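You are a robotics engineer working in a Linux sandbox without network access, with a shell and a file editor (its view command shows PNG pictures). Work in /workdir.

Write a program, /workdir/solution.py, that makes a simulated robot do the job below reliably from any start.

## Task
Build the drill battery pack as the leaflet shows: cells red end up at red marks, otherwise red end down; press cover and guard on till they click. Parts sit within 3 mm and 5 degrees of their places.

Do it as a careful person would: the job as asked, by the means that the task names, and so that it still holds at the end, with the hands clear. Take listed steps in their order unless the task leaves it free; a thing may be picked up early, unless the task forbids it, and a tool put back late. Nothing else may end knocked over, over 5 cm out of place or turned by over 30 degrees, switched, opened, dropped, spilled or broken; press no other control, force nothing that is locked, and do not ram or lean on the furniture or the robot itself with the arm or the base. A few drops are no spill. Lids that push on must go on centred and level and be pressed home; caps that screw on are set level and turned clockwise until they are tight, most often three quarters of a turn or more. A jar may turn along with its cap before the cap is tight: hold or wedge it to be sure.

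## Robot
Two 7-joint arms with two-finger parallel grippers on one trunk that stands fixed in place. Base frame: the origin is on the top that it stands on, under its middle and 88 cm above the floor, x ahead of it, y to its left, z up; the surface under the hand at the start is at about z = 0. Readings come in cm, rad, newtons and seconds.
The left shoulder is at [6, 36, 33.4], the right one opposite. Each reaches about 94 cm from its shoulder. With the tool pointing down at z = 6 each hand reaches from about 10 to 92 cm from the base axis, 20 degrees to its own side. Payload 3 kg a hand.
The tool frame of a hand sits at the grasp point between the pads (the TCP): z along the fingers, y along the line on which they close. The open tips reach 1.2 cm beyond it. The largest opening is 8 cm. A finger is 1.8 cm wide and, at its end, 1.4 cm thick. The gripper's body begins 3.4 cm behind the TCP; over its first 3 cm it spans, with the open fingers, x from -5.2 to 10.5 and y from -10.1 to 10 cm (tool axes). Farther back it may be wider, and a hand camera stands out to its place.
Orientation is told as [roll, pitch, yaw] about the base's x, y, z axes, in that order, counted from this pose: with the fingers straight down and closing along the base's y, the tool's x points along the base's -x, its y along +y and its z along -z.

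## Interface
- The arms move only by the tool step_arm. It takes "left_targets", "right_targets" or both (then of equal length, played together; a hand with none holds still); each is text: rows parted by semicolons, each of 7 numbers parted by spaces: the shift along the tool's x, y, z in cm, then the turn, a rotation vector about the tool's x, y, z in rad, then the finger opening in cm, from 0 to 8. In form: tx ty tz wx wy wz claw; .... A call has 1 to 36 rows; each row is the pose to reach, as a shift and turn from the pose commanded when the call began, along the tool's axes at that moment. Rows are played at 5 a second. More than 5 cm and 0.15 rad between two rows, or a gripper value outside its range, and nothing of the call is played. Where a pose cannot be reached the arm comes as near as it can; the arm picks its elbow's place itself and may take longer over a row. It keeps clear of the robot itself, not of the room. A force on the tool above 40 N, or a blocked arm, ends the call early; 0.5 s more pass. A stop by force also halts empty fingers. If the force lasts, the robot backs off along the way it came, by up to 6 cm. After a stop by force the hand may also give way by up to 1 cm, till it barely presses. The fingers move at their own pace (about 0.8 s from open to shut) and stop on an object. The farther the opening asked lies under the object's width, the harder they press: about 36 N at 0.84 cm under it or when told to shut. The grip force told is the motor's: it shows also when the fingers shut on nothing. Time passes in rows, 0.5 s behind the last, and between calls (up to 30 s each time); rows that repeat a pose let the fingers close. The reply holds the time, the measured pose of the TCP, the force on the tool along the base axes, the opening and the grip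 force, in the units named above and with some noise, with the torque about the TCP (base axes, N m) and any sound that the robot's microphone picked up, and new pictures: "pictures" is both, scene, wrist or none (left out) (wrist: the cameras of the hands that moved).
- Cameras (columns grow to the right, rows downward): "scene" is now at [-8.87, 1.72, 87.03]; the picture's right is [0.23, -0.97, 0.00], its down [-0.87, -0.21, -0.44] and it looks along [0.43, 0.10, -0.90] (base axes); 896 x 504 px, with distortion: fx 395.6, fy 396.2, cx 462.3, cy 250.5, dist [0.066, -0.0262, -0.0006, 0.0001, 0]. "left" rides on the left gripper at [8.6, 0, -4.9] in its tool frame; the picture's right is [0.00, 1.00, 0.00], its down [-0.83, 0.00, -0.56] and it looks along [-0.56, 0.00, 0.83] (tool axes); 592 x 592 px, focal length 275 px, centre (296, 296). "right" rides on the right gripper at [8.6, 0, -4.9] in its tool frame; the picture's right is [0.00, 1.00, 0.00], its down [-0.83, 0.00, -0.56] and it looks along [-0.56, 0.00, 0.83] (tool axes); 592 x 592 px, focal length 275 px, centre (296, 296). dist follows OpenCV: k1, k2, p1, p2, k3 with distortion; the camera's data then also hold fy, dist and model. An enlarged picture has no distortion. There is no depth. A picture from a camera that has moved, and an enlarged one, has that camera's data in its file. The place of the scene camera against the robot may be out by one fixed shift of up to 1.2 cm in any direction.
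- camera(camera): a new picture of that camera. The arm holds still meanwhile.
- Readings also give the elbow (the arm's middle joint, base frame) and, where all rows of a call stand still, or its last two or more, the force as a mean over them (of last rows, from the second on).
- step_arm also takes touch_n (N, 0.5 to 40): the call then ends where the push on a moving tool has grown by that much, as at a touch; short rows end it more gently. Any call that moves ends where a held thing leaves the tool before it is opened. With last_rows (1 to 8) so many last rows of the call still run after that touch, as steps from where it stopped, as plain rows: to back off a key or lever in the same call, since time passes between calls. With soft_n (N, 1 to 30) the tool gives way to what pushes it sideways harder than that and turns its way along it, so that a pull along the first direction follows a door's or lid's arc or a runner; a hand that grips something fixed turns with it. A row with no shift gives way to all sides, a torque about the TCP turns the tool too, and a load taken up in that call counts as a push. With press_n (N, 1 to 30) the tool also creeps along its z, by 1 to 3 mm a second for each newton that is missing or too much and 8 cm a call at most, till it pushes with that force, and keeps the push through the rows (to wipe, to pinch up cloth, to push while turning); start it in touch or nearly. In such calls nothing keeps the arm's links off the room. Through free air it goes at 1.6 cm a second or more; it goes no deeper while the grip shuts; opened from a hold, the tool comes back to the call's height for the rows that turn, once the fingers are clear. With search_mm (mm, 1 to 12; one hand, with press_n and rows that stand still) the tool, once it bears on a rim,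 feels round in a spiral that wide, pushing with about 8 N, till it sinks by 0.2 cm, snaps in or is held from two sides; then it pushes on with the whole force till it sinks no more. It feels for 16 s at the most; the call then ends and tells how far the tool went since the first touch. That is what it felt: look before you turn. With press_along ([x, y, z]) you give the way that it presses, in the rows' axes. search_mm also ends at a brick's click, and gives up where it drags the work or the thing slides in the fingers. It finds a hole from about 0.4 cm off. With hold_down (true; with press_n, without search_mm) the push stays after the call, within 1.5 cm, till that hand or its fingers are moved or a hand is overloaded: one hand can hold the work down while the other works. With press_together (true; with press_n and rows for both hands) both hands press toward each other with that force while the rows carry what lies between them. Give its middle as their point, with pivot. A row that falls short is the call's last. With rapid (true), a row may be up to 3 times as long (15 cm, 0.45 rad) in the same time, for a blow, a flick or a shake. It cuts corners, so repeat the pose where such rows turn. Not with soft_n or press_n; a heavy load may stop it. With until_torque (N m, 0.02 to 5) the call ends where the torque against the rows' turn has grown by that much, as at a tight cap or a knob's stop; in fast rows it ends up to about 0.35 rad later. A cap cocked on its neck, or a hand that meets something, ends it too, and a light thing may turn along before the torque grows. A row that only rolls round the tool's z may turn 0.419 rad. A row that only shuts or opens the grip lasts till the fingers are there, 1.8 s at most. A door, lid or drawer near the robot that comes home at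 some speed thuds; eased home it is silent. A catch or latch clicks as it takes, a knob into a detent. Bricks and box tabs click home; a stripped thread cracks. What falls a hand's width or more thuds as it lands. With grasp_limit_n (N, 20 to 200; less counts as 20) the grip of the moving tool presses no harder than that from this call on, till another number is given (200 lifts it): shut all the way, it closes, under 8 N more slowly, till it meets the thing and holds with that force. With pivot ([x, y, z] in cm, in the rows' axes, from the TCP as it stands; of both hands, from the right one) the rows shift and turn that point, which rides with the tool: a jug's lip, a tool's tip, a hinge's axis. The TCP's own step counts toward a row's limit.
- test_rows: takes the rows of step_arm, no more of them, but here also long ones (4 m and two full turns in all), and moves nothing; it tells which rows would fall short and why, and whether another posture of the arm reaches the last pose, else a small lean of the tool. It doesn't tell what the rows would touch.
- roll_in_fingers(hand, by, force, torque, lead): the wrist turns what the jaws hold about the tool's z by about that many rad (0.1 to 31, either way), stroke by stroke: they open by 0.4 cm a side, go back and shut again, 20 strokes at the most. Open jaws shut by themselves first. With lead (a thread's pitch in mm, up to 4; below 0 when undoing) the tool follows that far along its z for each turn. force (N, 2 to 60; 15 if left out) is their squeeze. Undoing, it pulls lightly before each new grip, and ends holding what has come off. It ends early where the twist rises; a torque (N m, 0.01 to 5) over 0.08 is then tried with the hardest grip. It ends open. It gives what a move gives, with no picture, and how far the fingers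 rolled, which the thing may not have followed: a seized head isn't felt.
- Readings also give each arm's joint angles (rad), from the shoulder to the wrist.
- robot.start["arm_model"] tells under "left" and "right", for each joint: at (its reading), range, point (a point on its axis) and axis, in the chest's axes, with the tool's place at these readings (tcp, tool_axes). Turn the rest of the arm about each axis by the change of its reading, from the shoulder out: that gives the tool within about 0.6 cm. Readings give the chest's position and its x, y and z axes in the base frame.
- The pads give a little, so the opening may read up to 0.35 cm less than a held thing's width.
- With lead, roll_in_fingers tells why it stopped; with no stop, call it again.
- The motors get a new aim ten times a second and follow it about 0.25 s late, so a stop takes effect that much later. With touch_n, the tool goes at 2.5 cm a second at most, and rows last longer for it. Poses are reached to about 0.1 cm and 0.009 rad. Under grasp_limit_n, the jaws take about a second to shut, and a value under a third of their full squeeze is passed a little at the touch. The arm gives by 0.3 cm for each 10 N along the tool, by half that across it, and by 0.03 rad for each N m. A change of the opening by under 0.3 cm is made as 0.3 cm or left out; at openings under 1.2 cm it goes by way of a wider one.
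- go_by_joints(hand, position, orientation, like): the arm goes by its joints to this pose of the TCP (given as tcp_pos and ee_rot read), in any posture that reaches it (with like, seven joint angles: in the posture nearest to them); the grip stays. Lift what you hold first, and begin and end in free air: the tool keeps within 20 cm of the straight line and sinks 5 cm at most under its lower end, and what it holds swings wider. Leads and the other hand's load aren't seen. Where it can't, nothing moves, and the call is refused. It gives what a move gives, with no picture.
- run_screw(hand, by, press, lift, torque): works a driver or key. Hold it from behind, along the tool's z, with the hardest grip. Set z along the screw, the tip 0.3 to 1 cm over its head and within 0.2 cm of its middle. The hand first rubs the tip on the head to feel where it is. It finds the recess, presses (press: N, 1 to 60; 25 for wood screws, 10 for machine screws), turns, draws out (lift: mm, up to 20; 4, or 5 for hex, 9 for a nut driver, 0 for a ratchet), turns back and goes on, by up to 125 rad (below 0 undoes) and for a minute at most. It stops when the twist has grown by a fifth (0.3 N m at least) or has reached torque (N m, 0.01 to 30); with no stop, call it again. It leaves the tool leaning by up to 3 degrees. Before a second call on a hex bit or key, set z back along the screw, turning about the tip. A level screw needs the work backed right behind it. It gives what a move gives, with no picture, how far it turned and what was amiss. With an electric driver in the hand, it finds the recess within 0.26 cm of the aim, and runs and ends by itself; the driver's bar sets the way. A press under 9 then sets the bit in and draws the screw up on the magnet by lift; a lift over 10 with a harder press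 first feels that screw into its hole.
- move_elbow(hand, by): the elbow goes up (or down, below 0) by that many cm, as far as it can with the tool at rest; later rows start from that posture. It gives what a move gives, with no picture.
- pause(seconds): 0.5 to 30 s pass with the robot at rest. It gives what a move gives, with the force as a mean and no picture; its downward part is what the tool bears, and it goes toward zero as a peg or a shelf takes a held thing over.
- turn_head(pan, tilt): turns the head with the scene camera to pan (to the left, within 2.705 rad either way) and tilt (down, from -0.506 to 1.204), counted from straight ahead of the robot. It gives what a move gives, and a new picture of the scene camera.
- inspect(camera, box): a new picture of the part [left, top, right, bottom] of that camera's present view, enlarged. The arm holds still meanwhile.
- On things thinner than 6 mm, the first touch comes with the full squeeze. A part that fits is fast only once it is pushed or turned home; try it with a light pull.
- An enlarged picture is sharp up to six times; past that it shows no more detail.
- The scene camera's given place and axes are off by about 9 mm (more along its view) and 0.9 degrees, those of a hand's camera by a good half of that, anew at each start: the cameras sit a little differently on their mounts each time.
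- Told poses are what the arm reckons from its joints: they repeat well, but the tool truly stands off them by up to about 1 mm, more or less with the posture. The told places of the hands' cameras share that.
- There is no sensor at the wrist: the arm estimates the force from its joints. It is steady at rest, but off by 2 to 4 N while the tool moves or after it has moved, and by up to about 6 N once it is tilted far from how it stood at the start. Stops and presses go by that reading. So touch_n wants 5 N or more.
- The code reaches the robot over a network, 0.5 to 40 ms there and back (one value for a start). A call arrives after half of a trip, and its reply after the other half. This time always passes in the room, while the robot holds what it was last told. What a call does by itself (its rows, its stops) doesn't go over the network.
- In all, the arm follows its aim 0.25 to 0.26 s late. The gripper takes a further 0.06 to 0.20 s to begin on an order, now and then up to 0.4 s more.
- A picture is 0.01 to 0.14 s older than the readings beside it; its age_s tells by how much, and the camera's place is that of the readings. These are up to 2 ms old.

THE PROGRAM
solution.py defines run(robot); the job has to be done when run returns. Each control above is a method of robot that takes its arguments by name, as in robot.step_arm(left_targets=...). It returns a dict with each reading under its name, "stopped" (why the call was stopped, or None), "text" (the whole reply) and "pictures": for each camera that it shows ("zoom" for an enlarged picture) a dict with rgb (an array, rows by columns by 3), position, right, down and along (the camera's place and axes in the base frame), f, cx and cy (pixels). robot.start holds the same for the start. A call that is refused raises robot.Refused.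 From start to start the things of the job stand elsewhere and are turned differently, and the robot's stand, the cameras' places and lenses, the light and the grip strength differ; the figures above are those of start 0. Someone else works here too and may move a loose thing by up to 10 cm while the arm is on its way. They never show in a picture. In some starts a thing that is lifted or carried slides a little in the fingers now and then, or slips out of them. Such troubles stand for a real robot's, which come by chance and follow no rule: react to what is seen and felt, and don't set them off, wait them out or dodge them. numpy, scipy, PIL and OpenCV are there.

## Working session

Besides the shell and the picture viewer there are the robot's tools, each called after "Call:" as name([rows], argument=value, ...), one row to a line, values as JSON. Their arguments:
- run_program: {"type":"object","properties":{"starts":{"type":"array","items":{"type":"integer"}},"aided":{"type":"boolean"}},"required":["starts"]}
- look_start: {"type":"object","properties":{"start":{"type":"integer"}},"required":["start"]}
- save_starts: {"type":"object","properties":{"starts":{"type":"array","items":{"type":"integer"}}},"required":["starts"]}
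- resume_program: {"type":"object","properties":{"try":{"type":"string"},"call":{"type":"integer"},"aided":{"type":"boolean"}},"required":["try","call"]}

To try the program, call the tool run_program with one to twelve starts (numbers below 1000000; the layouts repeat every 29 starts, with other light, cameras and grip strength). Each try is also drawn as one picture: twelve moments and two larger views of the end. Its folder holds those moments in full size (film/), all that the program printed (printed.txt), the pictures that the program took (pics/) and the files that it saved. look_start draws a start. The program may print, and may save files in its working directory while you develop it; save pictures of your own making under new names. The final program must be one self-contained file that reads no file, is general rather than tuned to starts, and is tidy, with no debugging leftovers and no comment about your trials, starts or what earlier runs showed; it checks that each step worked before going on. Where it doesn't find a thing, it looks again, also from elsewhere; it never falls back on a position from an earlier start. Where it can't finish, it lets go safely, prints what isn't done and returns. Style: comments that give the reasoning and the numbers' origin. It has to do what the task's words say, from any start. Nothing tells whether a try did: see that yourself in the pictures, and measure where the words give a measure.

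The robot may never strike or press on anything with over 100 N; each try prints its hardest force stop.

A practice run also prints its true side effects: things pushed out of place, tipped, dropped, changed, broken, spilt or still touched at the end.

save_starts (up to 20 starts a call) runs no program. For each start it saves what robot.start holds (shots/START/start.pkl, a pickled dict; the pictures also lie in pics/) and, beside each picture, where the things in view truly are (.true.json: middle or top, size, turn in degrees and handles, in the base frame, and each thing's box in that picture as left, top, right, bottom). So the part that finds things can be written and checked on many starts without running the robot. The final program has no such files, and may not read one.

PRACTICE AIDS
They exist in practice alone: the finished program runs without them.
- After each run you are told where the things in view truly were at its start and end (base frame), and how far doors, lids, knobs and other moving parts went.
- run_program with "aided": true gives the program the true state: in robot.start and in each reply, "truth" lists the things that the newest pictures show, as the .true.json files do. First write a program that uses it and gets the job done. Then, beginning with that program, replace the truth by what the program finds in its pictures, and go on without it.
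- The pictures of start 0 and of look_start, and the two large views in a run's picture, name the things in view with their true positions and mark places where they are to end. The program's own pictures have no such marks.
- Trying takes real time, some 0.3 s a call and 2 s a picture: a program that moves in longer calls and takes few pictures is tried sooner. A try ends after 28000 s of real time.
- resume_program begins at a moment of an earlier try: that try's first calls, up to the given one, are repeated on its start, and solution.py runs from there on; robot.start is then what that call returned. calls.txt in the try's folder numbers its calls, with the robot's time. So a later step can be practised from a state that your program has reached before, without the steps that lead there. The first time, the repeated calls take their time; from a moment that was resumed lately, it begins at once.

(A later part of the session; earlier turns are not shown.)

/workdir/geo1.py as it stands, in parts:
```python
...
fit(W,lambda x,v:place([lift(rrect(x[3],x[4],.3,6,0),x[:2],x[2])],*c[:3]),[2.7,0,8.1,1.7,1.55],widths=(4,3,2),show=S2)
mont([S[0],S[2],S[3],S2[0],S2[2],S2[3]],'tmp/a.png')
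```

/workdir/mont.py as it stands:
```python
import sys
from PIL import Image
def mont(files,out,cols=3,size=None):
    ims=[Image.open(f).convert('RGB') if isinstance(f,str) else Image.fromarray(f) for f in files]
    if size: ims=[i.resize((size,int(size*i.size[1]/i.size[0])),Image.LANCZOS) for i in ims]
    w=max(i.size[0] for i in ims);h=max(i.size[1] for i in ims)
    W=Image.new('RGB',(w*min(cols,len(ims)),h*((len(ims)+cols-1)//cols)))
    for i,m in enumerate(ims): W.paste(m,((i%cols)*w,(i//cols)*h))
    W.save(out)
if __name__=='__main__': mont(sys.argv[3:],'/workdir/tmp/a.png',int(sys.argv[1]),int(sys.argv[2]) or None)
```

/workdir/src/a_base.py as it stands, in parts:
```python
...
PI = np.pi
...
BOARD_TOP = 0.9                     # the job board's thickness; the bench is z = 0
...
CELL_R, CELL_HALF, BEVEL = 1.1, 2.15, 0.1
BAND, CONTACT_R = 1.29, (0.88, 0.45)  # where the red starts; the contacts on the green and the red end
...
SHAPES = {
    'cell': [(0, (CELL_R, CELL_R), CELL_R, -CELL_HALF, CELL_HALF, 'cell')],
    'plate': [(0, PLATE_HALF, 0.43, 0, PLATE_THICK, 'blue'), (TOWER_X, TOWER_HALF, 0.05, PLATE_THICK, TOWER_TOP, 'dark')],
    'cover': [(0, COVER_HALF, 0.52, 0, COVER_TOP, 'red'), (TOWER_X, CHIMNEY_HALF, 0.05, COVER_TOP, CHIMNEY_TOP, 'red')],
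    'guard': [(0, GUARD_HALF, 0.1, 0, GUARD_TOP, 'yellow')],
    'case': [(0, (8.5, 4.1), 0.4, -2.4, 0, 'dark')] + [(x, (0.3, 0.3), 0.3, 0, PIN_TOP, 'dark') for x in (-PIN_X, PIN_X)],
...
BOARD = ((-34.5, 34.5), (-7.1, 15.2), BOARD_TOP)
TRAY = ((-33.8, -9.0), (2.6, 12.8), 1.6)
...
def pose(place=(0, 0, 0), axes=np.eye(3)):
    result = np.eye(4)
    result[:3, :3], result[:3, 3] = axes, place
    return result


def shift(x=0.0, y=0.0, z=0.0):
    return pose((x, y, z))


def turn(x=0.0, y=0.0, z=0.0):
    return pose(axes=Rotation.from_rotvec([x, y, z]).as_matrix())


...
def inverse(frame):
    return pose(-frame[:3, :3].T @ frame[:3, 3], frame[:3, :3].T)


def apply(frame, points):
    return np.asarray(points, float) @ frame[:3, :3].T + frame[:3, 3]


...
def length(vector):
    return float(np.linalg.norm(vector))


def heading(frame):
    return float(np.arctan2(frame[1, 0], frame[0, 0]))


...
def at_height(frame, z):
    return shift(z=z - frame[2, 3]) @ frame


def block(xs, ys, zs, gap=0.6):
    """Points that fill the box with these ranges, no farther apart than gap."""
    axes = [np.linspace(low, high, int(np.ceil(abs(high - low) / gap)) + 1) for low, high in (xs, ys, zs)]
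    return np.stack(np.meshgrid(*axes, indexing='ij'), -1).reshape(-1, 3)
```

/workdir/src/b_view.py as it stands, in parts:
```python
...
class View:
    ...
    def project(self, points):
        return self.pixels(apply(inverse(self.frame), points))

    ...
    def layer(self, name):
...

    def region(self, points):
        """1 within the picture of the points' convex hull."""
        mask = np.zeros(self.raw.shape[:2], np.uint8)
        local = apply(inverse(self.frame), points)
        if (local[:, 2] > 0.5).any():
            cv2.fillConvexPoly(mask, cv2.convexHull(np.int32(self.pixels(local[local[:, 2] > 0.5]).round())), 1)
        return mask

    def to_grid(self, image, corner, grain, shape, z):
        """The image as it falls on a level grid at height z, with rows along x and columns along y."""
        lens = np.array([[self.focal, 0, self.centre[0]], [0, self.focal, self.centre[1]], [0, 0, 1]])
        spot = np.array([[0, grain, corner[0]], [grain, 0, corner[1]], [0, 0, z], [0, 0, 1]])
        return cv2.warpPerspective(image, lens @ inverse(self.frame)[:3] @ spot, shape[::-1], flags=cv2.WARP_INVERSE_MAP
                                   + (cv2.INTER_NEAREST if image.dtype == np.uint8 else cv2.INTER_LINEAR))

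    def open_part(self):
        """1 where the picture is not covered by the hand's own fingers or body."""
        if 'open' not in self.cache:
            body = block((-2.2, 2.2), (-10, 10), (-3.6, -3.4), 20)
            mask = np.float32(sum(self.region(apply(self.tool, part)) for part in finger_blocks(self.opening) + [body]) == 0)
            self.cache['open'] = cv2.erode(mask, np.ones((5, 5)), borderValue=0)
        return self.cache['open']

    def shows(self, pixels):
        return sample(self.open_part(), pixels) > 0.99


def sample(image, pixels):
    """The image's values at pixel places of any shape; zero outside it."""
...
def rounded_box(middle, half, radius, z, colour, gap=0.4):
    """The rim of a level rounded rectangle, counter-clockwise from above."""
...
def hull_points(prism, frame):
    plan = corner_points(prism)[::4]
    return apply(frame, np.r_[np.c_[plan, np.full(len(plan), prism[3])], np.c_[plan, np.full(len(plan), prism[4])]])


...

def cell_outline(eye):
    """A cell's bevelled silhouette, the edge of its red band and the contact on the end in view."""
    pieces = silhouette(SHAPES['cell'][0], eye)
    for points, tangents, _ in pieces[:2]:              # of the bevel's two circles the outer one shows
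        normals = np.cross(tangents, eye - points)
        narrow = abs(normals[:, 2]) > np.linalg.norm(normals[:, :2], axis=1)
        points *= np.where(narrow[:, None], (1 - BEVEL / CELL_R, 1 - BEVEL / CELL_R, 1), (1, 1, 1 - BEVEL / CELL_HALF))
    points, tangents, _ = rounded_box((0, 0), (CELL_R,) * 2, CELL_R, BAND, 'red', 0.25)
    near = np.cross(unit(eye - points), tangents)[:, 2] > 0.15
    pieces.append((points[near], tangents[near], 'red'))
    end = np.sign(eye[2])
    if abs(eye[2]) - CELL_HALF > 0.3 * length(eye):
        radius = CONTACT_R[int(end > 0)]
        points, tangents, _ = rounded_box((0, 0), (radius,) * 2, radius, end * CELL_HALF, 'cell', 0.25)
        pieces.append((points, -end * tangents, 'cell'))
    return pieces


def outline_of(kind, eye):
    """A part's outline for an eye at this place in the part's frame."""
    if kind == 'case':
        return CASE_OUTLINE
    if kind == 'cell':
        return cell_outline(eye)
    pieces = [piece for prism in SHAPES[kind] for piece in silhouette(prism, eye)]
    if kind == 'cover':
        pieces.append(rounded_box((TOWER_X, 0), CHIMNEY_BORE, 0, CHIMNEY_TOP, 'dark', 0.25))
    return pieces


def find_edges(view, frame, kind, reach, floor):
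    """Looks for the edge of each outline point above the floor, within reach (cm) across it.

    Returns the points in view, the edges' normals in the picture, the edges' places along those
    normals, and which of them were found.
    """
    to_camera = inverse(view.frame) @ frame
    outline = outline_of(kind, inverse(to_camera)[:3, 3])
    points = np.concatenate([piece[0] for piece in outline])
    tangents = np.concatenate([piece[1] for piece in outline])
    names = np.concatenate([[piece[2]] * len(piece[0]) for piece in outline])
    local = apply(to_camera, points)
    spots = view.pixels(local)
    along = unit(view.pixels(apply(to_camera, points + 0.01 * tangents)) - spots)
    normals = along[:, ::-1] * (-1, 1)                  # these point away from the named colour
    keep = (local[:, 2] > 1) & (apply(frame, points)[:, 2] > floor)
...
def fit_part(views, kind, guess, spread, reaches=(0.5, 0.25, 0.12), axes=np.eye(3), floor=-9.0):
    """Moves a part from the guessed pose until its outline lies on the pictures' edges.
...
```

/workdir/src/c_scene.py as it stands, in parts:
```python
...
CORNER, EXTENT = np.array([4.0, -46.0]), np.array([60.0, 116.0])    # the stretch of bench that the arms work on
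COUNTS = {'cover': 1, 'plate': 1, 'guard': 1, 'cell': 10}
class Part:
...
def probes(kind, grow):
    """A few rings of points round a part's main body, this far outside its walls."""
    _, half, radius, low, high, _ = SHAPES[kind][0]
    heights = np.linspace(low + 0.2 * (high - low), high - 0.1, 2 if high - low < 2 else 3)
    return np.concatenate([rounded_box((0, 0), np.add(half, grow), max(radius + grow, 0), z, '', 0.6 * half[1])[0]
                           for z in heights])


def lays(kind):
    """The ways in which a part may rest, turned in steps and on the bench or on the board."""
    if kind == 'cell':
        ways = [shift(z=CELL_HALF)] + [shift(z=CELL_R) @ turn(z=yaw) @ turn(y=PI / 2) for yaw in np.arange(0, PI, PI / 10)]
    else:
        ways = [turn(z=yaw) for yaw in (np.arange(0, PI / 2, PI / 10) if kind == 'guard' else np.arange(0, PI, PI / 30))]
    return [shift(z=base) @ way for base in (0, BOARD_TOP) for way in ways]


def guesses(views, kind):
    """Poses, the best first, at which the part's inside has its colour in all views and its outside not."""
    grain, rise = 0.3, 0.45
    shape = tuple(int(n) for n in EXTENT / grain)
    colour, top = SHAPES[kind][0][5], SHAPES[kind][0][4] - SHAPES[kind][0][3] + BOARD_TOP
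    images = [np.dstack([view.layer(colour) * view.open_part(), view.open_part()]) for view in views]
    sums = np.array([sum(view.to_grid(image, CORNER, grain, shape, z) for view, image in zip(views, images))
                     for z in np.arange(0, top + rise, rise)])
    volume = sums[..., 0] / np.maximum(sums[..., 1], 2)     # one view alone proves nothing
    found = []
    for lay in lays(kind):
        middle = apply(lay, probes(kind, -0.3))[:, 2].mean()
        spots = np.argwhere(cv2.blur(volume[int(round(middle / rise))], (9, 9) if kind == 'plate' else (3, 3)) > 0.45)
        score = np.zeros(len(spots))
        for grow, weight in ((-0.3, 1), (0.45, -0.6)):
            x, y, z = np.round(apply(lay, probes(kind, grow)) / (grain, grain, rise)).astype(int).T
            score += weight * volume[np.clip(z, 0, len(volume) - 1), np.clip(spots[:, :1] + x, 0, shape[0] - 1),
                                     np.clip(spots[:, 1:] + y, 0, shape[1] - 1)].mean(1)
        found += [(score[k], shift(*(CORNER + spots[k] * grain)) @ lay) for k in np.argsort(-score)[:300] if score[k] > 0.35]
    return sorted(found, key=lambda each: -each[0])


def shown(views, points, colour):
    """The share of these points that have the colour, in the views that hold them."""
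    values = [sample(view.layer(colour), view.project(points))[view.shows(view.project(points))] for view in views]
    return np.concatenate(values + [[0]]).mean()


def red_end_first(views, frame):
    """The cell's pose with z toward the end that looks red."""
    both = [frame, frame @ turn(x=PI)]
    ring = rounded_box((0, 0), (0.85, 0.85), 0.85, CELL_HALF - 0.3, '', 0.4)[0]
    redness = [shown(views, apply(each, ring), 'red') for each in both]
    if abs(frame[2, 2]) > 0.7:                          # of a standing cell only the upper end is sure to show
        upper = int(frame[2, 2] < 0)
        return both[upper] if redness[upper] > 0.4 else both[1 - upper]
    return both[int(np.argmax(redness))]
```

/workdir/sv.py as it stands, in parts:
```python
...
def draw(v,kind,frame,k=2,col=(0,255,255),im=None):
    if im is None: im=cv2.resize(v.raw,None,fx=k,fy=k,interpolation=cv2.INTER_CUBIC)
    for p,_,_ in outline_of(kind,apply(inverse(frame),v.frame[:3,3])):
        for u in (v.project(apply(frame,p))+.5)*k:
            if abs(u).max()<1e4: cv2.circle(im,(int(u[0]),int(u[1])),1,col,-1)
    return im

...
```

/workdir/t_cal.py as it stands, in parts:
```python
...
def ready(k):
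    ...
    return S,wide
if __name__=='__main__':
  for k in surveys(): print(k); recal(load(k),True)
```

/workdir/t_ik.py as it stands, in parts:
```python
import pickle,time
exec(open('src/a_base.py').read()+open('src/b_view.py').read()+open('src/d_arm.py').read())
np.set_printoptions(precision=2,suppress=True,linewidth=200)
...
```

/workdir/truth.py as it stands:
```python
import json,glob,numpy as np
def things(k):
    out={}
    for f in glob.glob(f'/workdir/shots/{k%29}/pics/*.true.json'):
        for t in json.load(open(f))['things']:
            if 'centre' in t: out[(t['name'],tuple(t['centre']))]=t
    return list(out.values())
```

```bash
cd /workdir && python - <<'E'
s=open('src/c_scene.py').read()
old=s[s.index("        score = np.zeros(len(spots))"):s.index("def shown(")]
new='''        score = np.zeros(shape, np.float32)
        for grow, weight in ((-0.3, 1), (0.45, -0.6)):
            x, y, z = np.round(apply(lay, probes(kind, grow)) / (grain, grain, rise)).astype(int).T
            score[tuple(spots.T)] += weight * volume[np.clip(z, 0, len(volume) - 1), np.clip(spots[:, :1] + x, 0, shape[0] - 1),
                                                     np.clip(spots[:, 1:] + y, 0, shape[1] - 1)].mean(1)
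        peaks = np.argwhere((score > 0.35) & (score == cv2.dilate(score, np.ones((7, 7)))))
        found += [(score[tuple(peak)], shift(*(CORNER + peak * grain)) @ lay) for peak in peaks]
    return [frame for _, frame in sorted(found, key=lambda each: -each[0])]


'''
s=s.replace(old,new)
s+='''

def settle(views, kind, guess):
    """Fits a part from a rough guess. Returns the pose and the share of its outline that was found.

    The guess may be turned by a half or a quarter, and the part may lean off the board's edge.
    """
    views = [view for view in views if view.shows(view.project(guess[:3, 3]))]
    if kind == 'cell':
        starts = [red_end_first(views, guess)]
    elif kind == 'guard':
        starts = [guess @ shift(z=0.75) @ turn(x, y) @ turn(z=z) @ shift(z=-0.75) for z in (0, PI / 2)
                  for x, y in ((0, 0), (0.3, 0), (-0.3, 0), (0, 0.3), (0, -0.3))]
    else:
        starts = [guess, guess @ turn(z=PI)]
    best = (guess, 0.0)
    for start in starts:
        frame, share = fit_part(views, kind, start, [0.5, 0.5, 0.5, 0.15, 0.15, 0.15], (0.7, 0.35, 0.2, 0.12), floor=hidden_below(start))
        best = max(best, (frame, share), key=lambda each: each[1])
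    return best


def hidden_below(frame):
    return 1.9 if abs(frame[2,2])>.97 and 2.8<frame[2,3]<3.3 else -9
'''
open('src/c_scene.py','w').write(s)
E
cat > tmp/v.py <<'E'
from t_cal import *
from truth import things
NAME={'cell':'pack cell','plate':'link plate','cover':'pack cover','guard':'contact guard'}
for k in map(int,sys.argv[1:]):
    S,wide=ready(k); T=things(k)
    for kind in COUNTS:
        G=guesses(wide,kind); t0=time.time()
        out=[]
        for g in G:
            if all(length(g[:2,3]-o[:2,3])>2.1 for o in out): out.append(g)
        tt=[t for t in T if t['name']==NAME[kind]]; txt=''
        for g in out[:COUNTS[kind]+2]:
            p,sh=settle(wide,kind,g)
            c=apply(p,(0,0,{'cell':0,'plate':2.25,'cover':3.6,'guard':.75}[kind]))
            t=min(tt,key=lambda t:length(c-t['centre'])); e=c-t['centre']
            tilt=np.degrees(np.arccos(p[2,2]))
            if length(e)>2: txt+=' [no %.2f]'%sh
            elif kind=='cell': txt+=' %.2f/%.2f,%.2f/%.0f'%(sh,length(e[:2]),e[2],tilt-t['tilt'])
            else: txt+=' %.2f e%s tilt %.0f/%d yaw %.0f/%d'%(sh,e,tilt,t['tilt'],np.degrees(heading(p)),t['yaw'])
        print(k,kind,'%.1fs'%(time.time()-t0),txt)
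E
python tmp/v.py 0 3 9 14 27
```

```text
0 cover 0.4s  0.86 e[ 0.021 -0.038  0.007] tilt 0/0 yaw -94/-94 [no 0.40] [no 0.25]
0 plate 0.5s  0.82 e[ 0.067 -0.093 -0.06 ] tilt 5/5 yaw -19/-19 [no 0.36] [no 0.42]
0 guard 1.0s  0.74 e[ 0.036  0.003 -0.007] tilt 3/0 yaw 142/141 [no 0.53] [no 0.32]
0 cell 0.8s  0.49/0.07,-0.04/-1 0.50/0.17,-0.07/-4 0.52/0.05,-0.10/-0 0.87/0.03,-0.09/0 0.82/0.11,-0.05/2 0.83/0.10,-0.01/2 0.75/0.05,0.01/0 0.50/0.02,-0.09/-1 0.78/0.02,0.05/0 0.80/0.01,-0.07/1 [no 0.29] [no 0.29]
3 cover 0.4s  0.90 e[ 0.007 -0.079 -0.168] tilt 0/0 yaw 82/83 [no 0.29] [no 0.23]
3 plate 0.3s  0.88 e[-0.139 -0.112 -0.418] tilt 1/0 yaw 88/88 0.52 e[-0.41  -1.699 -0.823] tilt 1/0 yaw 88/88 [no 0.38]
3 guard 2.0s  0.76 e[ 0.114 -0.058 -0.149] tilt 14/15 yaw 115/-65 [no 0.30] [no 0.36]
3 cell 0.8s  0.83/0.09,-0.05/2 0.75/0.09,-0.05/3 0.75/0.06,-0.20/1 0.80/0.11,-0.21/5 0.79/0.05,-0.21/2 0.38/0.08,-0.21/-1 0.78/0.05,-0.18/2 0.44/0.04,-0.29/-2 0.41/0.10,-0.30/-2 0.38/0.05,-0.35/-1 [no 0.25] [no 0.23]
9 cover 0.4s  0.83 e[-0.009 -0.006 -0.07 ] tilt 1/0 yaw -90/-90 [no 0.23] [no 0.13]
9 plate 0.3s  0.90 e[-0.119 -0.097 -0.16 ] tilt 8/8 yaw -122/-122 [no 0.66] [no 0.35]
9 guard 1.0s  0.88 e[-0.004  0.042 -0.016] tilt 26/27 yaw 89/-91 [no 0.40] [no 0.25]
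9 cell 0.9s  0.57/0.02,-0.07/-1 0.90/0.06,-0.07/1 0.53/0.02,-0.11/-1 0.91/0.01,-0.06/1 0.87/0.06,-0.10/1 0.53/0.05,-0.22/-1 0.55/0.04,-0.12/-1 0.87/0.04,-0.11/0 0.83/0.06,-0.11/1 0.82/0.06,0.02/0 [no 0.25] [no 0.20]
14 cover 0.4s  0.75 e[ 0.023 -0.054  0.057] tilt 1/0 yaw -90/-90 [no 0.20] [no 0.12]
14 plate 0.4s  0.68 e[-0.031 -0.204  0.071] tilt 6/5 yaw -25/-26 [no 0.25] [no 0.28]
14 guard 1.4s  0.86 e[-0.076 -0.108  0.009] tilt 23/24 yaw 32/32 [no 0.26] [no 0.26]
14 cell 1.1s  0.80/0.14,-0.04/1 0.89/0.16,-0.03/2 0.80/0.15,-0.04/3 0.81/0.14,-0.01/3 0.76/0.02,-0.05/1 0.36/0.16,-0.17/-3 0.68/0.12,0.06/3 0.39/0.11,-0.17/-1 0.43/0.19,-0.19/-3 0.44/0.09,-0.17/-1 [no 0.19] [no 0.21]
27 cover 0.4s  0.78 e[ 0.007 -0.013 -0.001] tilt 0/0 yaw -90/-90 [no 0.30] [no 0.16]
27 plate 0.4s  0.81 e[-0.088 -0.066 -0.015] tilt 6/6 yaw -43/-43 [no 0.35] 0.36 e[-1.353 -1.416 -0.1  ] tilt 8/6 yaw -43/-43
27 guard 1.3s  0.92 e[-0.051  0.037  0.043] tilt 22/21 yaw 86/86 [no 0.34] [no 0.36]
27 cell 0.9s  0.85/0.13,-0.06/1 0.88/0.05,-0.06/1 0.85/0.06,-0.08/1 0.84/0.10,-0.07/1 0.86/0.04,-0.08/1 0.86/0.05,-0.13/0 0.40/0.09,-0.23/-1 0.49/0.04,-0.20/-0 0.41/0.11,-0.20/-2 0.46/0.04,-0.23/-1 [no 0.28] [no 0.32]
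```

```bash
cd /workdir && python - <<'E'
s=open('src/b_view.py').read()
s=s.replace('''def cell_outline(eye):''','''def cell_outline(eye, focal):''')
s=s.replace('''    if abs(eye[2]) - CELL_HALF > 0.3 * length(eye):
        radius = CONTACT_R[int(end > 0)]
''','''    radius = CONTACT_R[int(end > 0)]
    if (CELL_R - radius) * focal / length(eye) < 3.5:   # so thin a ring round the contact is a blur
        del pieces[int(end < 0)]
    elif abs(eye[2]) - CELL_HALF > 0.3 * length(eye):
''')
s=s.replace("def outline_of(kind, eye):","def outline_of(kind, eye, focal):").replace("return cell_outline(eye)","return cell_outline(eye, focal)").replace("outline_of(kind, inverse(to_camera)[:3, 3])","outline_of(kind, inverse(to_camera)[:3, 3], view.focal)")
open('src/b_view.py','w').write(s)
s=open('sv.py').read()
s=s.replace("v.frame[:3,3])):","v.frame[:3,3]),v.focal):")
open('sv.py','w').write(s)
E
python tmp/v.py 0 2 3 7 8 10 13 14 20 26
```

```text
0 cover 0.3s  0.86 e[ 0.021 -0.038  0.007] tilt 0/0 yaw -94/-94 [no 0.40] [no 0.25]
0 plate 0.3s  0.82 e[ 0.067 -0.093 -0.06 ] tilt 5/5 yaw -19/-19 [no 0.36] [no 0.42]
0 guard 1.0s  0.74 e[ 0.036  0.003 -0.007] tilt 3/0 yaw 142/141 [no 0.53] [no 0.32]
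0 cell 1.1s  0.72/0.09,-0.05/-2 0.79/0.16,-0.05/-3 0.85/0.04,-0.05/-1 0.87/0.03,-0.09/0 0.82/0.11,-0.05/2 0.83/0.10,-0.01/2 0.88/0.05,0.00/1 0.79/0.01,-0.05/-1 0.88/0.02,0.05/1 0.83/0.01,-0.07/1 [no 0.24] [no 0.29]
2 cover 0.4s  0.89 e[ 0.028 -0.065  0.038] tilt 0/0 yaw -90/-90 [no 0.28] [no 0.35]
2 plate 0.4s  0.84 e[ 0.027 -0.084 -0.071] tilt 0/0 yaw -164/-164 [no 0.52] [no 0.61]
2 guard 1.6s  0.86 e[-0.105  0.037 -0.2  ] tilt 5/0 yaw 109/108 [no 0.35] [no 0.54]
2 cell 1.3s  0.74/0.07,-0.05/-2 0.75/0.05,-0.05/-2 0.87/0.12,-0.05/-1 0.89/0.09,-0.13/2 0.89/0.08,-0.08/2 0.87/0.05,-0.08/2 0.88/0.07,-0.06/1 0.82/0.01,-0.05/-2 0.91/0.04,-0.10/1 [no 0.33] 0.69/0.03,-0.03/-0 [no 0.30]
3 cover 0.6s  0.90 e[ 0.007 -0.079 -0.168] tilt 0/0 yaw 82/83 [no 0.29] [no 0.23]
3 plate 0.5s  0.88 e[-0.139 -0.112 -0.418] tilt 1/0 yaw 88/88 0.52 e[-0.41  -1.699 -0.823] tilt 1/0 yaw 88/88 [no 0.38]
3 guard 2.1s  0.76 e[ 0.114 -0.058 -0.149] tilt 14/15 yaw 115/-65 [no 0.30] [no 0.36]
3 cell 1.3s  0.83/0.09,-0.05/2 0.76/0.08,-0.05/3 0.75/0.06,-0.20/1 0.81/0.12,-0.22/5 0.79/0.05,-0.21/2 0.63/0.08,-0.05/-1 0.78/0.05,-0.18/2 0.78/0.04,-0.05/-0 0.68/0.06,-0.05/-2 0.55/0.04,0.46/-1 [no 0.27] [no 0.23]
7 cover 0.6s  0.83 e[ 0.039 -0.023 -0.085] tilt 0/0 yaw 93/92 [no 0.32] [no 0.29]
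7 plate 0.5s  0.79 e[-0.051 -0.143 -0.189] tilt 6/6 yaw 158/158 [no 0.36] [no 0.42]
7 guard 2.0s  0.83 e[-0.086  0.049 -0.207] tilt 3/0 yaw 2/2 [no 0.38] [no 0.35]
7 cell 0.9s  0.73/0.11,-0.21/3 0.72/0.07,-0.27/2 0.77/0.06,-0.16/2 0.73/0.07,-0.16/2 0.71/0.03,-0.22/1 0.78/0.09,-0.00/-2 0.73/0.03,-0.06/-2 0.52/0.09,-0.06/-2 0.64/0.09,-0.05/-2 0.55/0.05,-0.06/-2 [no 0.36] [no 0.31]
8 cover 0.4s  0.75 e[-0.097  0.012 -0.004] tilt 0/0 yaw -90/-90 [no 0.41] [no 0.25]
8 plate 0.4s  0.74 e[-0.183  0.082 -0.125] tilt 0/0 yaw 140/140 [no 0.32] [no 0.37]
8 guard 1.5s  0.79 e[-0.053  0.079 -0.023] tilt 16/0 yaw 178/-178 [no 0.34] [no 0.50]
8 cell 0.8s  0.55/0.15,-0.05/-3 0.55/0.15,-0.05/-0 0.62/0.28,-0.05/-1 0.69/0.17,-0.17/1 0.52/0.09,-0.05/-2 0.77/0.25,-0.18/4 0.75/0.17,-0.16/2 0.67/0.08,-0.13/1 0.86/0.21,0.00/0 0.77/0.15,-0.16/0 [no 0.35] [no 0.35]
10 cover 0.4s  0.86 e[-0.017  0.014 -0.04 ] tilt 0/0 yaw 96/96 [no 0.29] [no 0.37]
10 plate 0.4s  0.72 e[-0.065 -0.007 -0.163] tilt 1/0 yaw 10/10 [no 0.29] [no 0.28]
10 guard 1.1s  0.69 e[-0.076  0.021  0.052] tilt 10/0 yaw 95/-86 [no 0.47] [no 0.31]
10 cell 0.8s  0.88/0.02,-0.13/1 0.86/0.03,-0.10/1 0.81/0.05,-0.05/1 0.85/0.05,-0.09/-0 0.83/0.04,-0.10/1 0.78/0.11,0.06/3 0.74/0.07,-0.05/-2 0.73/0.08,-0.05/-1 0.80/0.04,-0.05/-0 0.76/0.02,-0.05/-1 [no 0.26] [no 0.43]
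13 cover 0.8s  0.87 e[-0.001  0.067 -0.013] tilt 0/0 yaw -90/-90 [no 0.25] [no 0.12]
13 plate 0.5s  0.91 e[-0.032  0.061 -0.152] tilt 0/0 yaw 135/136 0.32 e[-1.434 -1.309 -0.138] tilt 4/0 yaw -45/136 [no 0.32]
13 guard 2.1s  0.81 e[ 0.029  0.092 -0.048] tilt 2/0 yaw 115/-65 [no 0.31] [no 0.29]
13 cell 0.8s  0.77/0.06,-0.05/-2 0.83/0.10,-0.05/-2 0.84/0.14,-0.05/-1 0.88/0.02,-0.05/1 0.84/0.14,0.00/2 0.84/0.17,-0.01/2 0.88/0.17,-0.04/2 0.81/0.15,-0.05/-1 0.85/0.06,-0.04/-1 0.85/0.09,-0.06/-0 [no 0.27] [no 0.24]
14 cover 0.4s  0.75 e[ 0.023 -0.054  0.057] tilt 1/0 yaw -90/-90 [no 0.20] [no 0.12]
14 plate 0.4s  0.68 e[-0.031 -0.204  0.071] tilt 6/5 yaw -25/-26 [no 0.25] [no 0.28]
14 guard 1.8s  0.86 e[-0.076 -0.108  0.009] tilt 23/24 yaw 32/32 [no 0.26] [no 0.26]
14 cell 0.8s  0.80/0.14,-0.04/1 0.89/0.16,-0.03/2 0.80/0.15,-0.04/3 0.81/0.14,-0.01/3 0.76/0.01,-0.05/1 0.67/0.16,-0.05/-1 0.76/0.13,0.07/3 0.67/0.10,-0.05/-1 0.68/0.17,-0.05/-2 0.76/0.08,-0.05/-2 [no 0.19] [no 0.20]
20 cover 0.5s  0.87 e[ 0.049 -0.101 -0.079] tilt 1/0 yaw -90/-90 [no 0.21]
20 plate 0.6s  0.92 e[-0.027 -0.086 -0.18 ] tilt 0/0 yaw -34/-34 [no 0.44] [no 0.33]
20 guard 2.1s  0.77 e[ 0.125 -0.05   0.03 ] tilt 15/15 yaw 147/-33 [no 0.51] [no 0.30]
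20 cell 1.6s  0.82/0.08,-0.08/1 0.84/0.15,-0.10/3 0.86/0.11,-0.13/2 0.68/0.15,-0.05/-1 0.80/0.08,-0.09/1 0.82/0.09,0.01/1 0.78/0.13,-0.05/-0 0.72/0.11,-0.05/-1 0.89/0.08,0.02/-0 0.73/0.07,-0.05/-1 [no 0.29] [no 0.29]
26 cover 0.4s  0.83 e[ 0.118 -0.064  0.042] tilt 1/0 yaw 102/101 [no 0.33] [no 0.38]
26 plate 0.6s  0.74 e[ 0.099 -0.126  0.056] tilt 1/0 yaw -153/-153 [no 0.33] [no 0.53]
26 guard 2.0s  0.78 e[ 0.045 -0.099 -0.029] tilt 5/0 yaw 67/68 [no 0.34] [no 0.55]
26 cell 1.4s  0.81/0.08,-0.01/3 0.76/0.14,-0.04/2 0.82/0.03,0.04/3 0.75/0.19,-0.02/2 0.69/0.13,0.02/2 0.61/0.19,-0.04/-2 0.65/0.08,-0.05/-2 0.73/0.09,-0.05/-1 0.55/0.19,-0.04/-3 0.66/0.15,0.12/3 [no 0.33] [no 0.29]
```

```bash
cd /workdir && python - <<'E'
s=open('src/c_scene.py').read()
s=s[:s.index("def settle(")]
s=s.replace('''    """The ways in which a part may rest, turned in steps and on the bench or on the board."""''','''    """The ways in which a part may rest, turned in steps; halfway up, they serve for bench and board."""''')
s=s.replace("return [shift(z=base) @ way for base in (0, BOARD_TOP) for way in ways]","return [shift(z=BOARD_TOP / 2) @ way for way in ways]")
s+='''def bare_wood(view, on_board, bench, board):
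    """Where a picture shows the bench or the board, given their hues. Shade and glare only scale a hue."""
    hue = view.hue()

    def like(reference, low, high):
        scale = hue @ reference / (reference @ reference)
        return (scale > low) & (scale < high) & (np.linalg.norm(hue - scale[..., None] * reference, axis=2) < 0.06)

    return like(bench, 0.55, 1.5) | on_board & like(board, 0.7, 1.22)


class Scene:
    """What is known of the bench: the case, the loose parts, and a height map of all other things."""

    GRAIN, RISE, LEVELS = 0.15, 0.5, 36
    TALL = 33.0                                         # taken for what reaches the top level
    MARGINS = (0.15, 0.3, 0.6, 1.2, 2.1)

    def __init__(self, case):
        self.case, self.parts = case, []
        self.shape = tuple(int(n) for n in EXTENT / self.GRAIN)
        self.places = CORNER + self.GRAIN * np.indices(self.shape).transpose(1, 2, 0)
        self.free = np.tile(self.inside(BOARD, self.places), (self.LEVELS, 1, 1))    # the board holds only the job

    def inside(self, fitting, places, margin=0.0):
        (x0, x1), (y0, y1), _ = fitting
        x, y = np.moveaxis((np.asarray(places)[..., :2] - self.case[:2, 3]) @ self.case[:2, :2], -1, 0)
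        return (x > x0 - margin) & (x < x1 + margin) & (y > y0 - margin) & (y < y1 + margin)

    def settle(self, views, kind, guess):
        """Fits a part from a rough guess. Returns the pose and the share of its outline that was found.

        The guess may be turned by a half or a quarter. Lying level is preferred to leaning.
        """
        views = [view for view in views if view.shows(view.project(guess[:3, 3]))]
        place, standing = guess[:3, 3], kind == 'cell' and abs(guess[2, 2]) > 0.7
        base = BOARD_TOP * self.inside(BOARD, place, 0.5)
        if kind != 'cell':
            levels = [shift(*place[:2], base) @ turn(z=heading(guess) + by) for by in (0, PI / 2 if kind == 'guard' else PI)]
        elif standing:
            levels = [red_end_first(views, shift(*place[:2], base + CELL_HALF))]
        else:
            along = turn(z=np.arctan2(guess[1, 2], guess[0, 2])) @ turn(y=PI / 2)
            levels = [red_end_first(views, shift(*place[:2], base + CELL_R) @ along)]
        floor = TRAY[2] + 0.3 if standing and self.inside(TRAY, place) else -9
        reaches = (0.7, 0.35, 0.2, 0.12)
        fits = [fit_part(views, kind, level, [0.5, 0.5, 0.03, 0.004, 0.004, 0.15], reaches, floor=floor) for level in levels]
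        if not standing and max(share for _, share in fits) < 0.8:
            leans = [turn(x, y) for x, y in ((0.3, 0), (-0.3, 0), (0, 0.3), (0, -0.3))] if kind == 'guard' else [np.eye(4)]
            for level, lean in product(levels, leans):
                start = shift(*place[:2], level[2, 3] - base + BOARD_TOP / 2) @ lean @ pose(axes=level[:3, :3])
                frame, share = fit_part(views, kind, start, [0.5, 0.5, 0.5, 0.15, 0.15, 0.15], reaches)
                fits.append((frame, share - 0.08))
        return max(fits, key=lambda fit: fit[1])

    def find(self, views, kind, count):
        """Adds up to count parts of this kind that the views show."""
        tried = [part.frame[:3, 3] for part in self.parts if part.kind == kind]
        for guess in guesses(views, kind):
            if count == 0 or len(tried) > 25:
                break
            if any(length(guess[:2, 3] - place[:2]) < 1.9 for place in tried):
                continue
            if kind == 'cell' and shown(views, apply(guess, probes(kind, -0.3)), 'green') < 0.2:
                continue
            frame, share = self.settle(views, kind, guess)
            tried.append(guess[:3, 3])
            if share > (0.45 if kind == 'cell' else 0.55):  # wrong guesses score about 0.3, right ones 0.8
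                self.parts.append(Part(kind, frame))
                count -= 1

    def carve(self, views):
        """Marks as free all the air that a camera has looked through, onto bare wood or a known part."""
        board = apply(at_height(self.case, BOARD_TOP), block(*BOARD[:2], (0, 0), 1))
        around = apply(at_height(self.case, 0), block(*np.add(BOARD[:2], (-6, 6)), (0, 0), 1))
        hues = [np.median(np.concatenate([sample(view.hue(), view.project(spots))[view.shows(view.project(spots))]
                                          for view in views]), axis=0)
                for spots in (around[~self.inside(BOARD, around, 1)], board[~self.inside(TRAY, board)])]
        for view in views:
            clear = bare_wood(view, view.region(board) > 0, *hues)
            for part in self.parts:
                for prism in SHAPES[part.kind]:
                    clear |= (view.region(hull_points(prism, part.frame)) > 0) & (view.layer(prism[5]) > 0.3)
            # Specks and seams up to 3 px wide are no things.
            clear = cv2.morphologyEx(np.uint8(clear), cv2.MORPH_CLOSE, np.ones((4, 4))) * np.uint8(view.open_part())
            for level, free in enumerate(self.free):
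                free |= view.to_grid(clear, CORNER, self.GRAIN, self.shape, (level + 0.5) * self.RISE) > 0
        filled = self.LEVELS - np.argmin(self.free[::-1], axis=0)
        self.others = np.float32(np.where(self.free.all(0), 0, np.where(self.free[-1], (filled + 0.5) * self.RISE, self.TALL)))
'''
open('src/c_scene.py','w').write(s)
s=open('src/b_view.py').read()
s=s.replace('''    def region(self, points):''','''    def hue(self):
        """The logarithms of red to green and of green to blue."""
        if 'hue' not in self.cache:
            self.cache['hue'] = -np.diff(np.log(cv2.blur(self.raw * self.camera.balance, (2, 2)) + 6), axis=2)
        return self.cache['hue']

    def region(self, points):''')
open('src/b_view.py','w').write(s)
E
cat > t_scene.py <<'E'
from t_cal import *
from truth import things
import matplotlib; matplotlib.use('Agg')
NAME={'cell':'pack cell','plate':'link plate','cover':'pack cover','guard':'contact guard'}
def build(k,verbose=True):
    S,wide=ready(k); T=things(k); sc=Scene(S['right']['case']); t0=time.time()
    for kind,n in COUNTS.items(): sc.find(wide,kind,n)
    t1=time.time(); sc.carve(wide); txt=''
    for p in sc.parts:
        c=apply(p.frame,(0,0,{'cell':0,'plate':2.25,'cover':3.6,'guard':.75}[p.kind]))
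        t=min([t for t in T if t['name']==NAME[p.kind]],key=lambda t:length(c-t['centre'])); e=c-t['centre']
        dt=np.degrees(np.arccos(np.clip(p.frame[2,2],-1,1)))-t['tilt']; dy=(np.degrees(heading(p.frame))-t['yaw']+90)%180-90
        if p.kind!='cell': txt+=' %s %.2f/%.0f/%.0f'%(p.kind[0],length(e),dt,dy)
        elif length(e)>.25 or abs(dt)>3: txt+=' cell! %.2f/%.0f'%(length(e),dt)
    if verbose: print(k,len(sc.parts),'%.1fs %.1fs'%(t1-t0,time.time()-t1),txt)
    return sc,wide
def hmap(h):
    im=cv2.applyColorMap(np.uint8(np.clip(h/20,0,1)*255),cv2.COLORMAP_TURBO)[...,::-1].copy(); im[h==0]=255; im[h>30]=60
    return im
if __name__=='__main__':
    ims=[]
    for k in map(int,sys.argv[1:]):
        sc,wide=build(k); im=hmap(sc.others)
        for p in sc.parts:
            for pr in SHAPES[p.kind]: cv2.polylines(im,[cv2.convexHull(np.int32((hull_points(pr,p.frame)[:,:2]-CORNER)/sc.GRAIN)[:,::-1].copy())],True,(255,0,255),1)
        ims.append(im[::-1,::-1].copy())
    mont(ims[:6],'tmp/a.png',2)
E
sed -i '/matplotlib/d' t_scene.py; python t_scene.py 2 8 14 3 10 27 0 7 9 13 20 26
```

```text
2 13 4.0s 1.0s  c 0.08/0/-0 p 0.11/0/0 g 0.10/0/-0
8 12 6.3s 0.8s  c 0.10/0/-0 p 0.20/0/-0 g 0.12/0/-0 cell! 0.27/-0
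14 13 5.9s 0.8s  c 0.07/0/-0 p 0.22/1/1 g 0.14/0/-0 cell! 59.02/89 cell! 62.14/90
3 12 6.6s 1.0s  c 0.15/0/-1 p 0.46/1/0 g 0.19/-1/0
10 13 5.1s 0.9s  c 0.04/0/0 p 0.12/0/0 g 0.05/0/1
27 12 7.0s 0.9s  c 0.01/0/-0 p 0.11/0/0 g 0.08/1/-0
0 13 3.7s 0.8s  c 0.04/0/0 p 0.13/0/1 g 0.05/0/1
7 13 3.7s 0.8s  c 0.08/0/1 p 0.25/0/0 g 0.13/0/1
9 13 4.2s 0.7s  c 0.06/0/0 p 0.22/-0/-0 g 0.04/-1/0
13 13 5.3s 0.7s  c 0.07/0/-0 p 0.13/0/-0 g 0.10/0/-0 cell! 65.92/85
20 12 6.0s 0.7s  c 0.12/0/-0 p 0.14/0/-0 g 0.14/1/-0
26 11 9.4s 1.2s  c 0.13/0/1 p 0.17/0/0 g 0.13/0/-1
```

View /workdir/tmp/a.png

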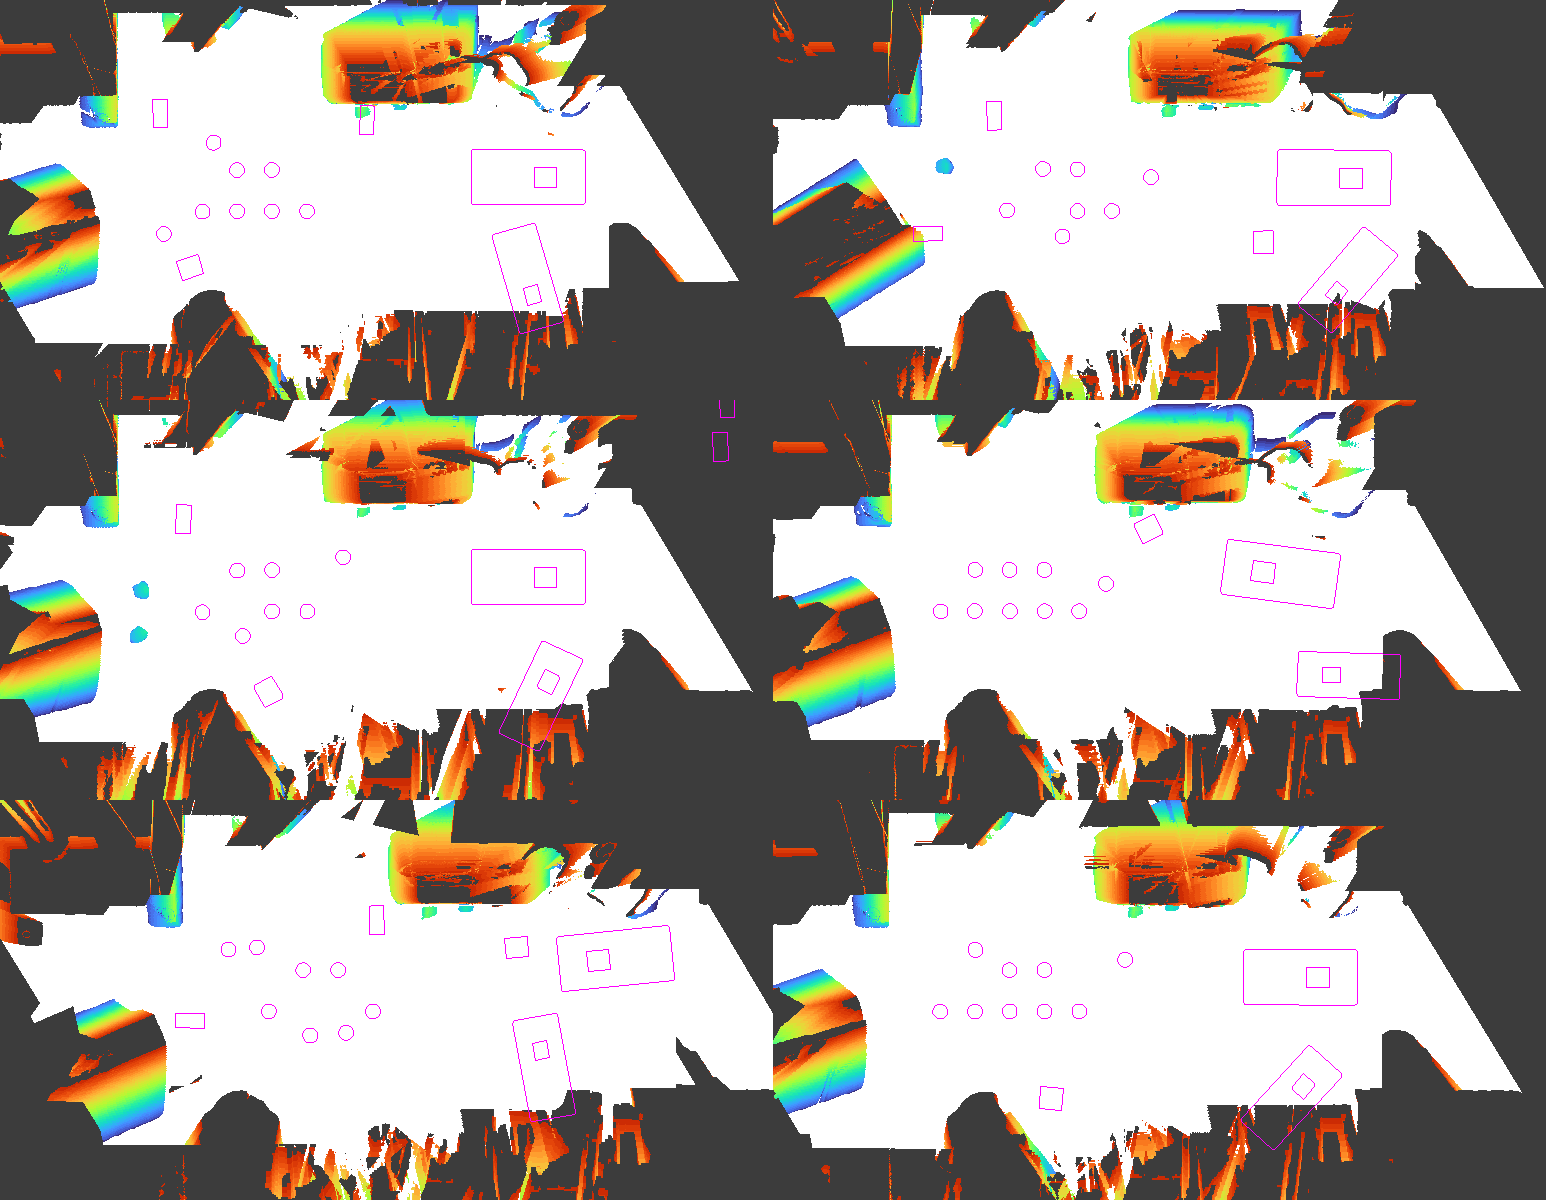

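```bash
cd /workdir && cat > tmp/v.py <<'E'
from t_scene import *
for k in map(int,sys.argv[1:]):
    sc,wide=build(k,False); G=guesses(wide,'cell')
    for t in things(k):
        if t['name']!='pack cell' or min(length(p.frame[:2,3]-t['centre'][:2]) for p in sc.parts)<.5: continue
        print(k,t['centre'],t['tilt'])
        for i,g in [(i,g) for i,g in enumerate(G) if length(g[:2,3]-t['centre'][:2])<2][:3]:
            print('   ',i,g[:3,3],g[2,2].round(),'green %.2f'%shown(wide,apply(g,probes('cell',-.3)),'green'),'%.2f'%sc.settle(wide,'cell',g)[1])
E
python tmp/v.py 8 14 3 26
```

```text
8 [38.9, 44.2, 2.2] 0
    1 [39.1 44.3  2.6] 1.0 green 0.12 0.65
    74 [38.8  44.3   1.55] 0.0 green 0.18 0.21
    472 [38.8  44.3   1.55] 0.0 green 0.20 0.20
14 [28.7, 49.4, 2.2] 0
    1 [28.6 49.4  2.6] 1.0 green 0.15 0.79
    185 [28.3  49.4   1.55] 0.0 green 0.27 0.20
    208 [28.3  49.4   1.55] 0.0 green 0.27 0.24
14 [35.5, 48.9, 2.2] 0
    0 [35.5 48.8  2.6] 1.0 green 0.13 0.79
    730 [35.5  49.1   1.55] 0.0 green 0.22 0.16
    737 [35.2  48.8   1.55] 0.0 green 0.19 0.22
3 [38.5, 44.8, 3.1] 0
    1 [38.5 44.9  2.6] 1.0 green 0.14 0.81
26 [42.9, 45.3, 3.1] 0
    2 [43.  45.2  2.6] 1.0 green 0.19 0.76
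26 [44.4, 35.6, 2.2] 0
    1 [44.5 35.6  2.6] 1.0 green 0.15 0.68
    201 [44.5  35.6   1.55] 0.0 green 0.22 0.18
    343 [44.2  35.6   1.55] 0.0 green 0.24 0.20
```

```bash
cd /workdir && python - <<'E'
s=open('src/c_scene.py').read()
old=s[s.index("def red_end_first"):s.index("def bare_wood")]
new='''def redness(views, frame):
    """How red the end of a cell looks that its z points to."""
    return shown(views, apply(frame, rounded_box((0, 0), (0.85, 0.85), 0.85, CELL_HALF - 0.3, '')[0]), 'red')


def red_end_first(views, frame):
    """The cell's pose with z toward its red end. Of a standing cell only the upper end is sure to show."""
    other = frame @ turn(x=PI)
    return frame if redness(views, frame) > (0.4 if frame[2, 2] > 0.7 else redness(views, other)) else other


'''
s=s.replace(old,new)
s=s.replace('''            if kind == 'cell' and shown(views, apply(guess, probes(kind, -0.3)), 'green') < 0.2:
                continue
            frame, share = self.settle(views, kind, guess)
            tried.append(guess[:3, 3])
''','''            if kind == 'cell' and shown(views, apply(guess, probes(kind, -0.3)), 'green') < 0.04:
                continue
            frame, share = self.settle(views, kind, guess)
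            tried.append(guess[:3, 3])
            if kind == 'cell' and frame[2, 2] > -0.7 and redness(views, frame) < 0.3:
                continue
''')
open('src/c_scene.py','w').write(s)
E
python t_scene.py 2 8 14 3 10 27 0 7 9 13 20 26
```

```text
2 13 4.2s 0.8s  c 0.08/0/-0 p 0.11/0/0 g 0.10/0/-0
8 13 3.9s 0.7s  c 0.10/0/-0 p 0.20/0/-0 g 0.12/0/-0 cell! 0.27/-0
14 13 3.7s 0.7s  c 0.07/0/-0 p 0.22/1/1 g 0.14/0/-0
3 13 3.3s 0.7s  c 0.15/0/-1 p 0.46/1/0 g 0.19/-1/0
10 13 3.5s 0.7s  c 0.04/0/0 p 0.12/0/0 g 0.05/0/1
27 13 5.0s 1.0s  c 0.01/0/-0 p 0.11/0/0 g 0.08/1/-0
0 13 4.9s 0.9s  c 0.04/0/0 p 0.13/0/1 g 0.05/0/1
7 13 3.4s 0.7s  c 0.08/0/1 p 0.25/0/0 g 0.13/0/1
9 13 4.0s 0.8s  c 0.06/0/0 p 0.22/-0/-0 g 0.04/-1/0
13 13 2.8s 0.8s  c 0.07/0/-0 p 0.13/0/-0 g 0.10/0/-0
20 13 3.6s 0.7s  c 0.12/0/-0 p 0.14/0/-0 g 0.14/1/-0
26 13 3.4s 0.8s  c 0.13/0/1 p 0.17/0/0 g 0.13/0/-1
```

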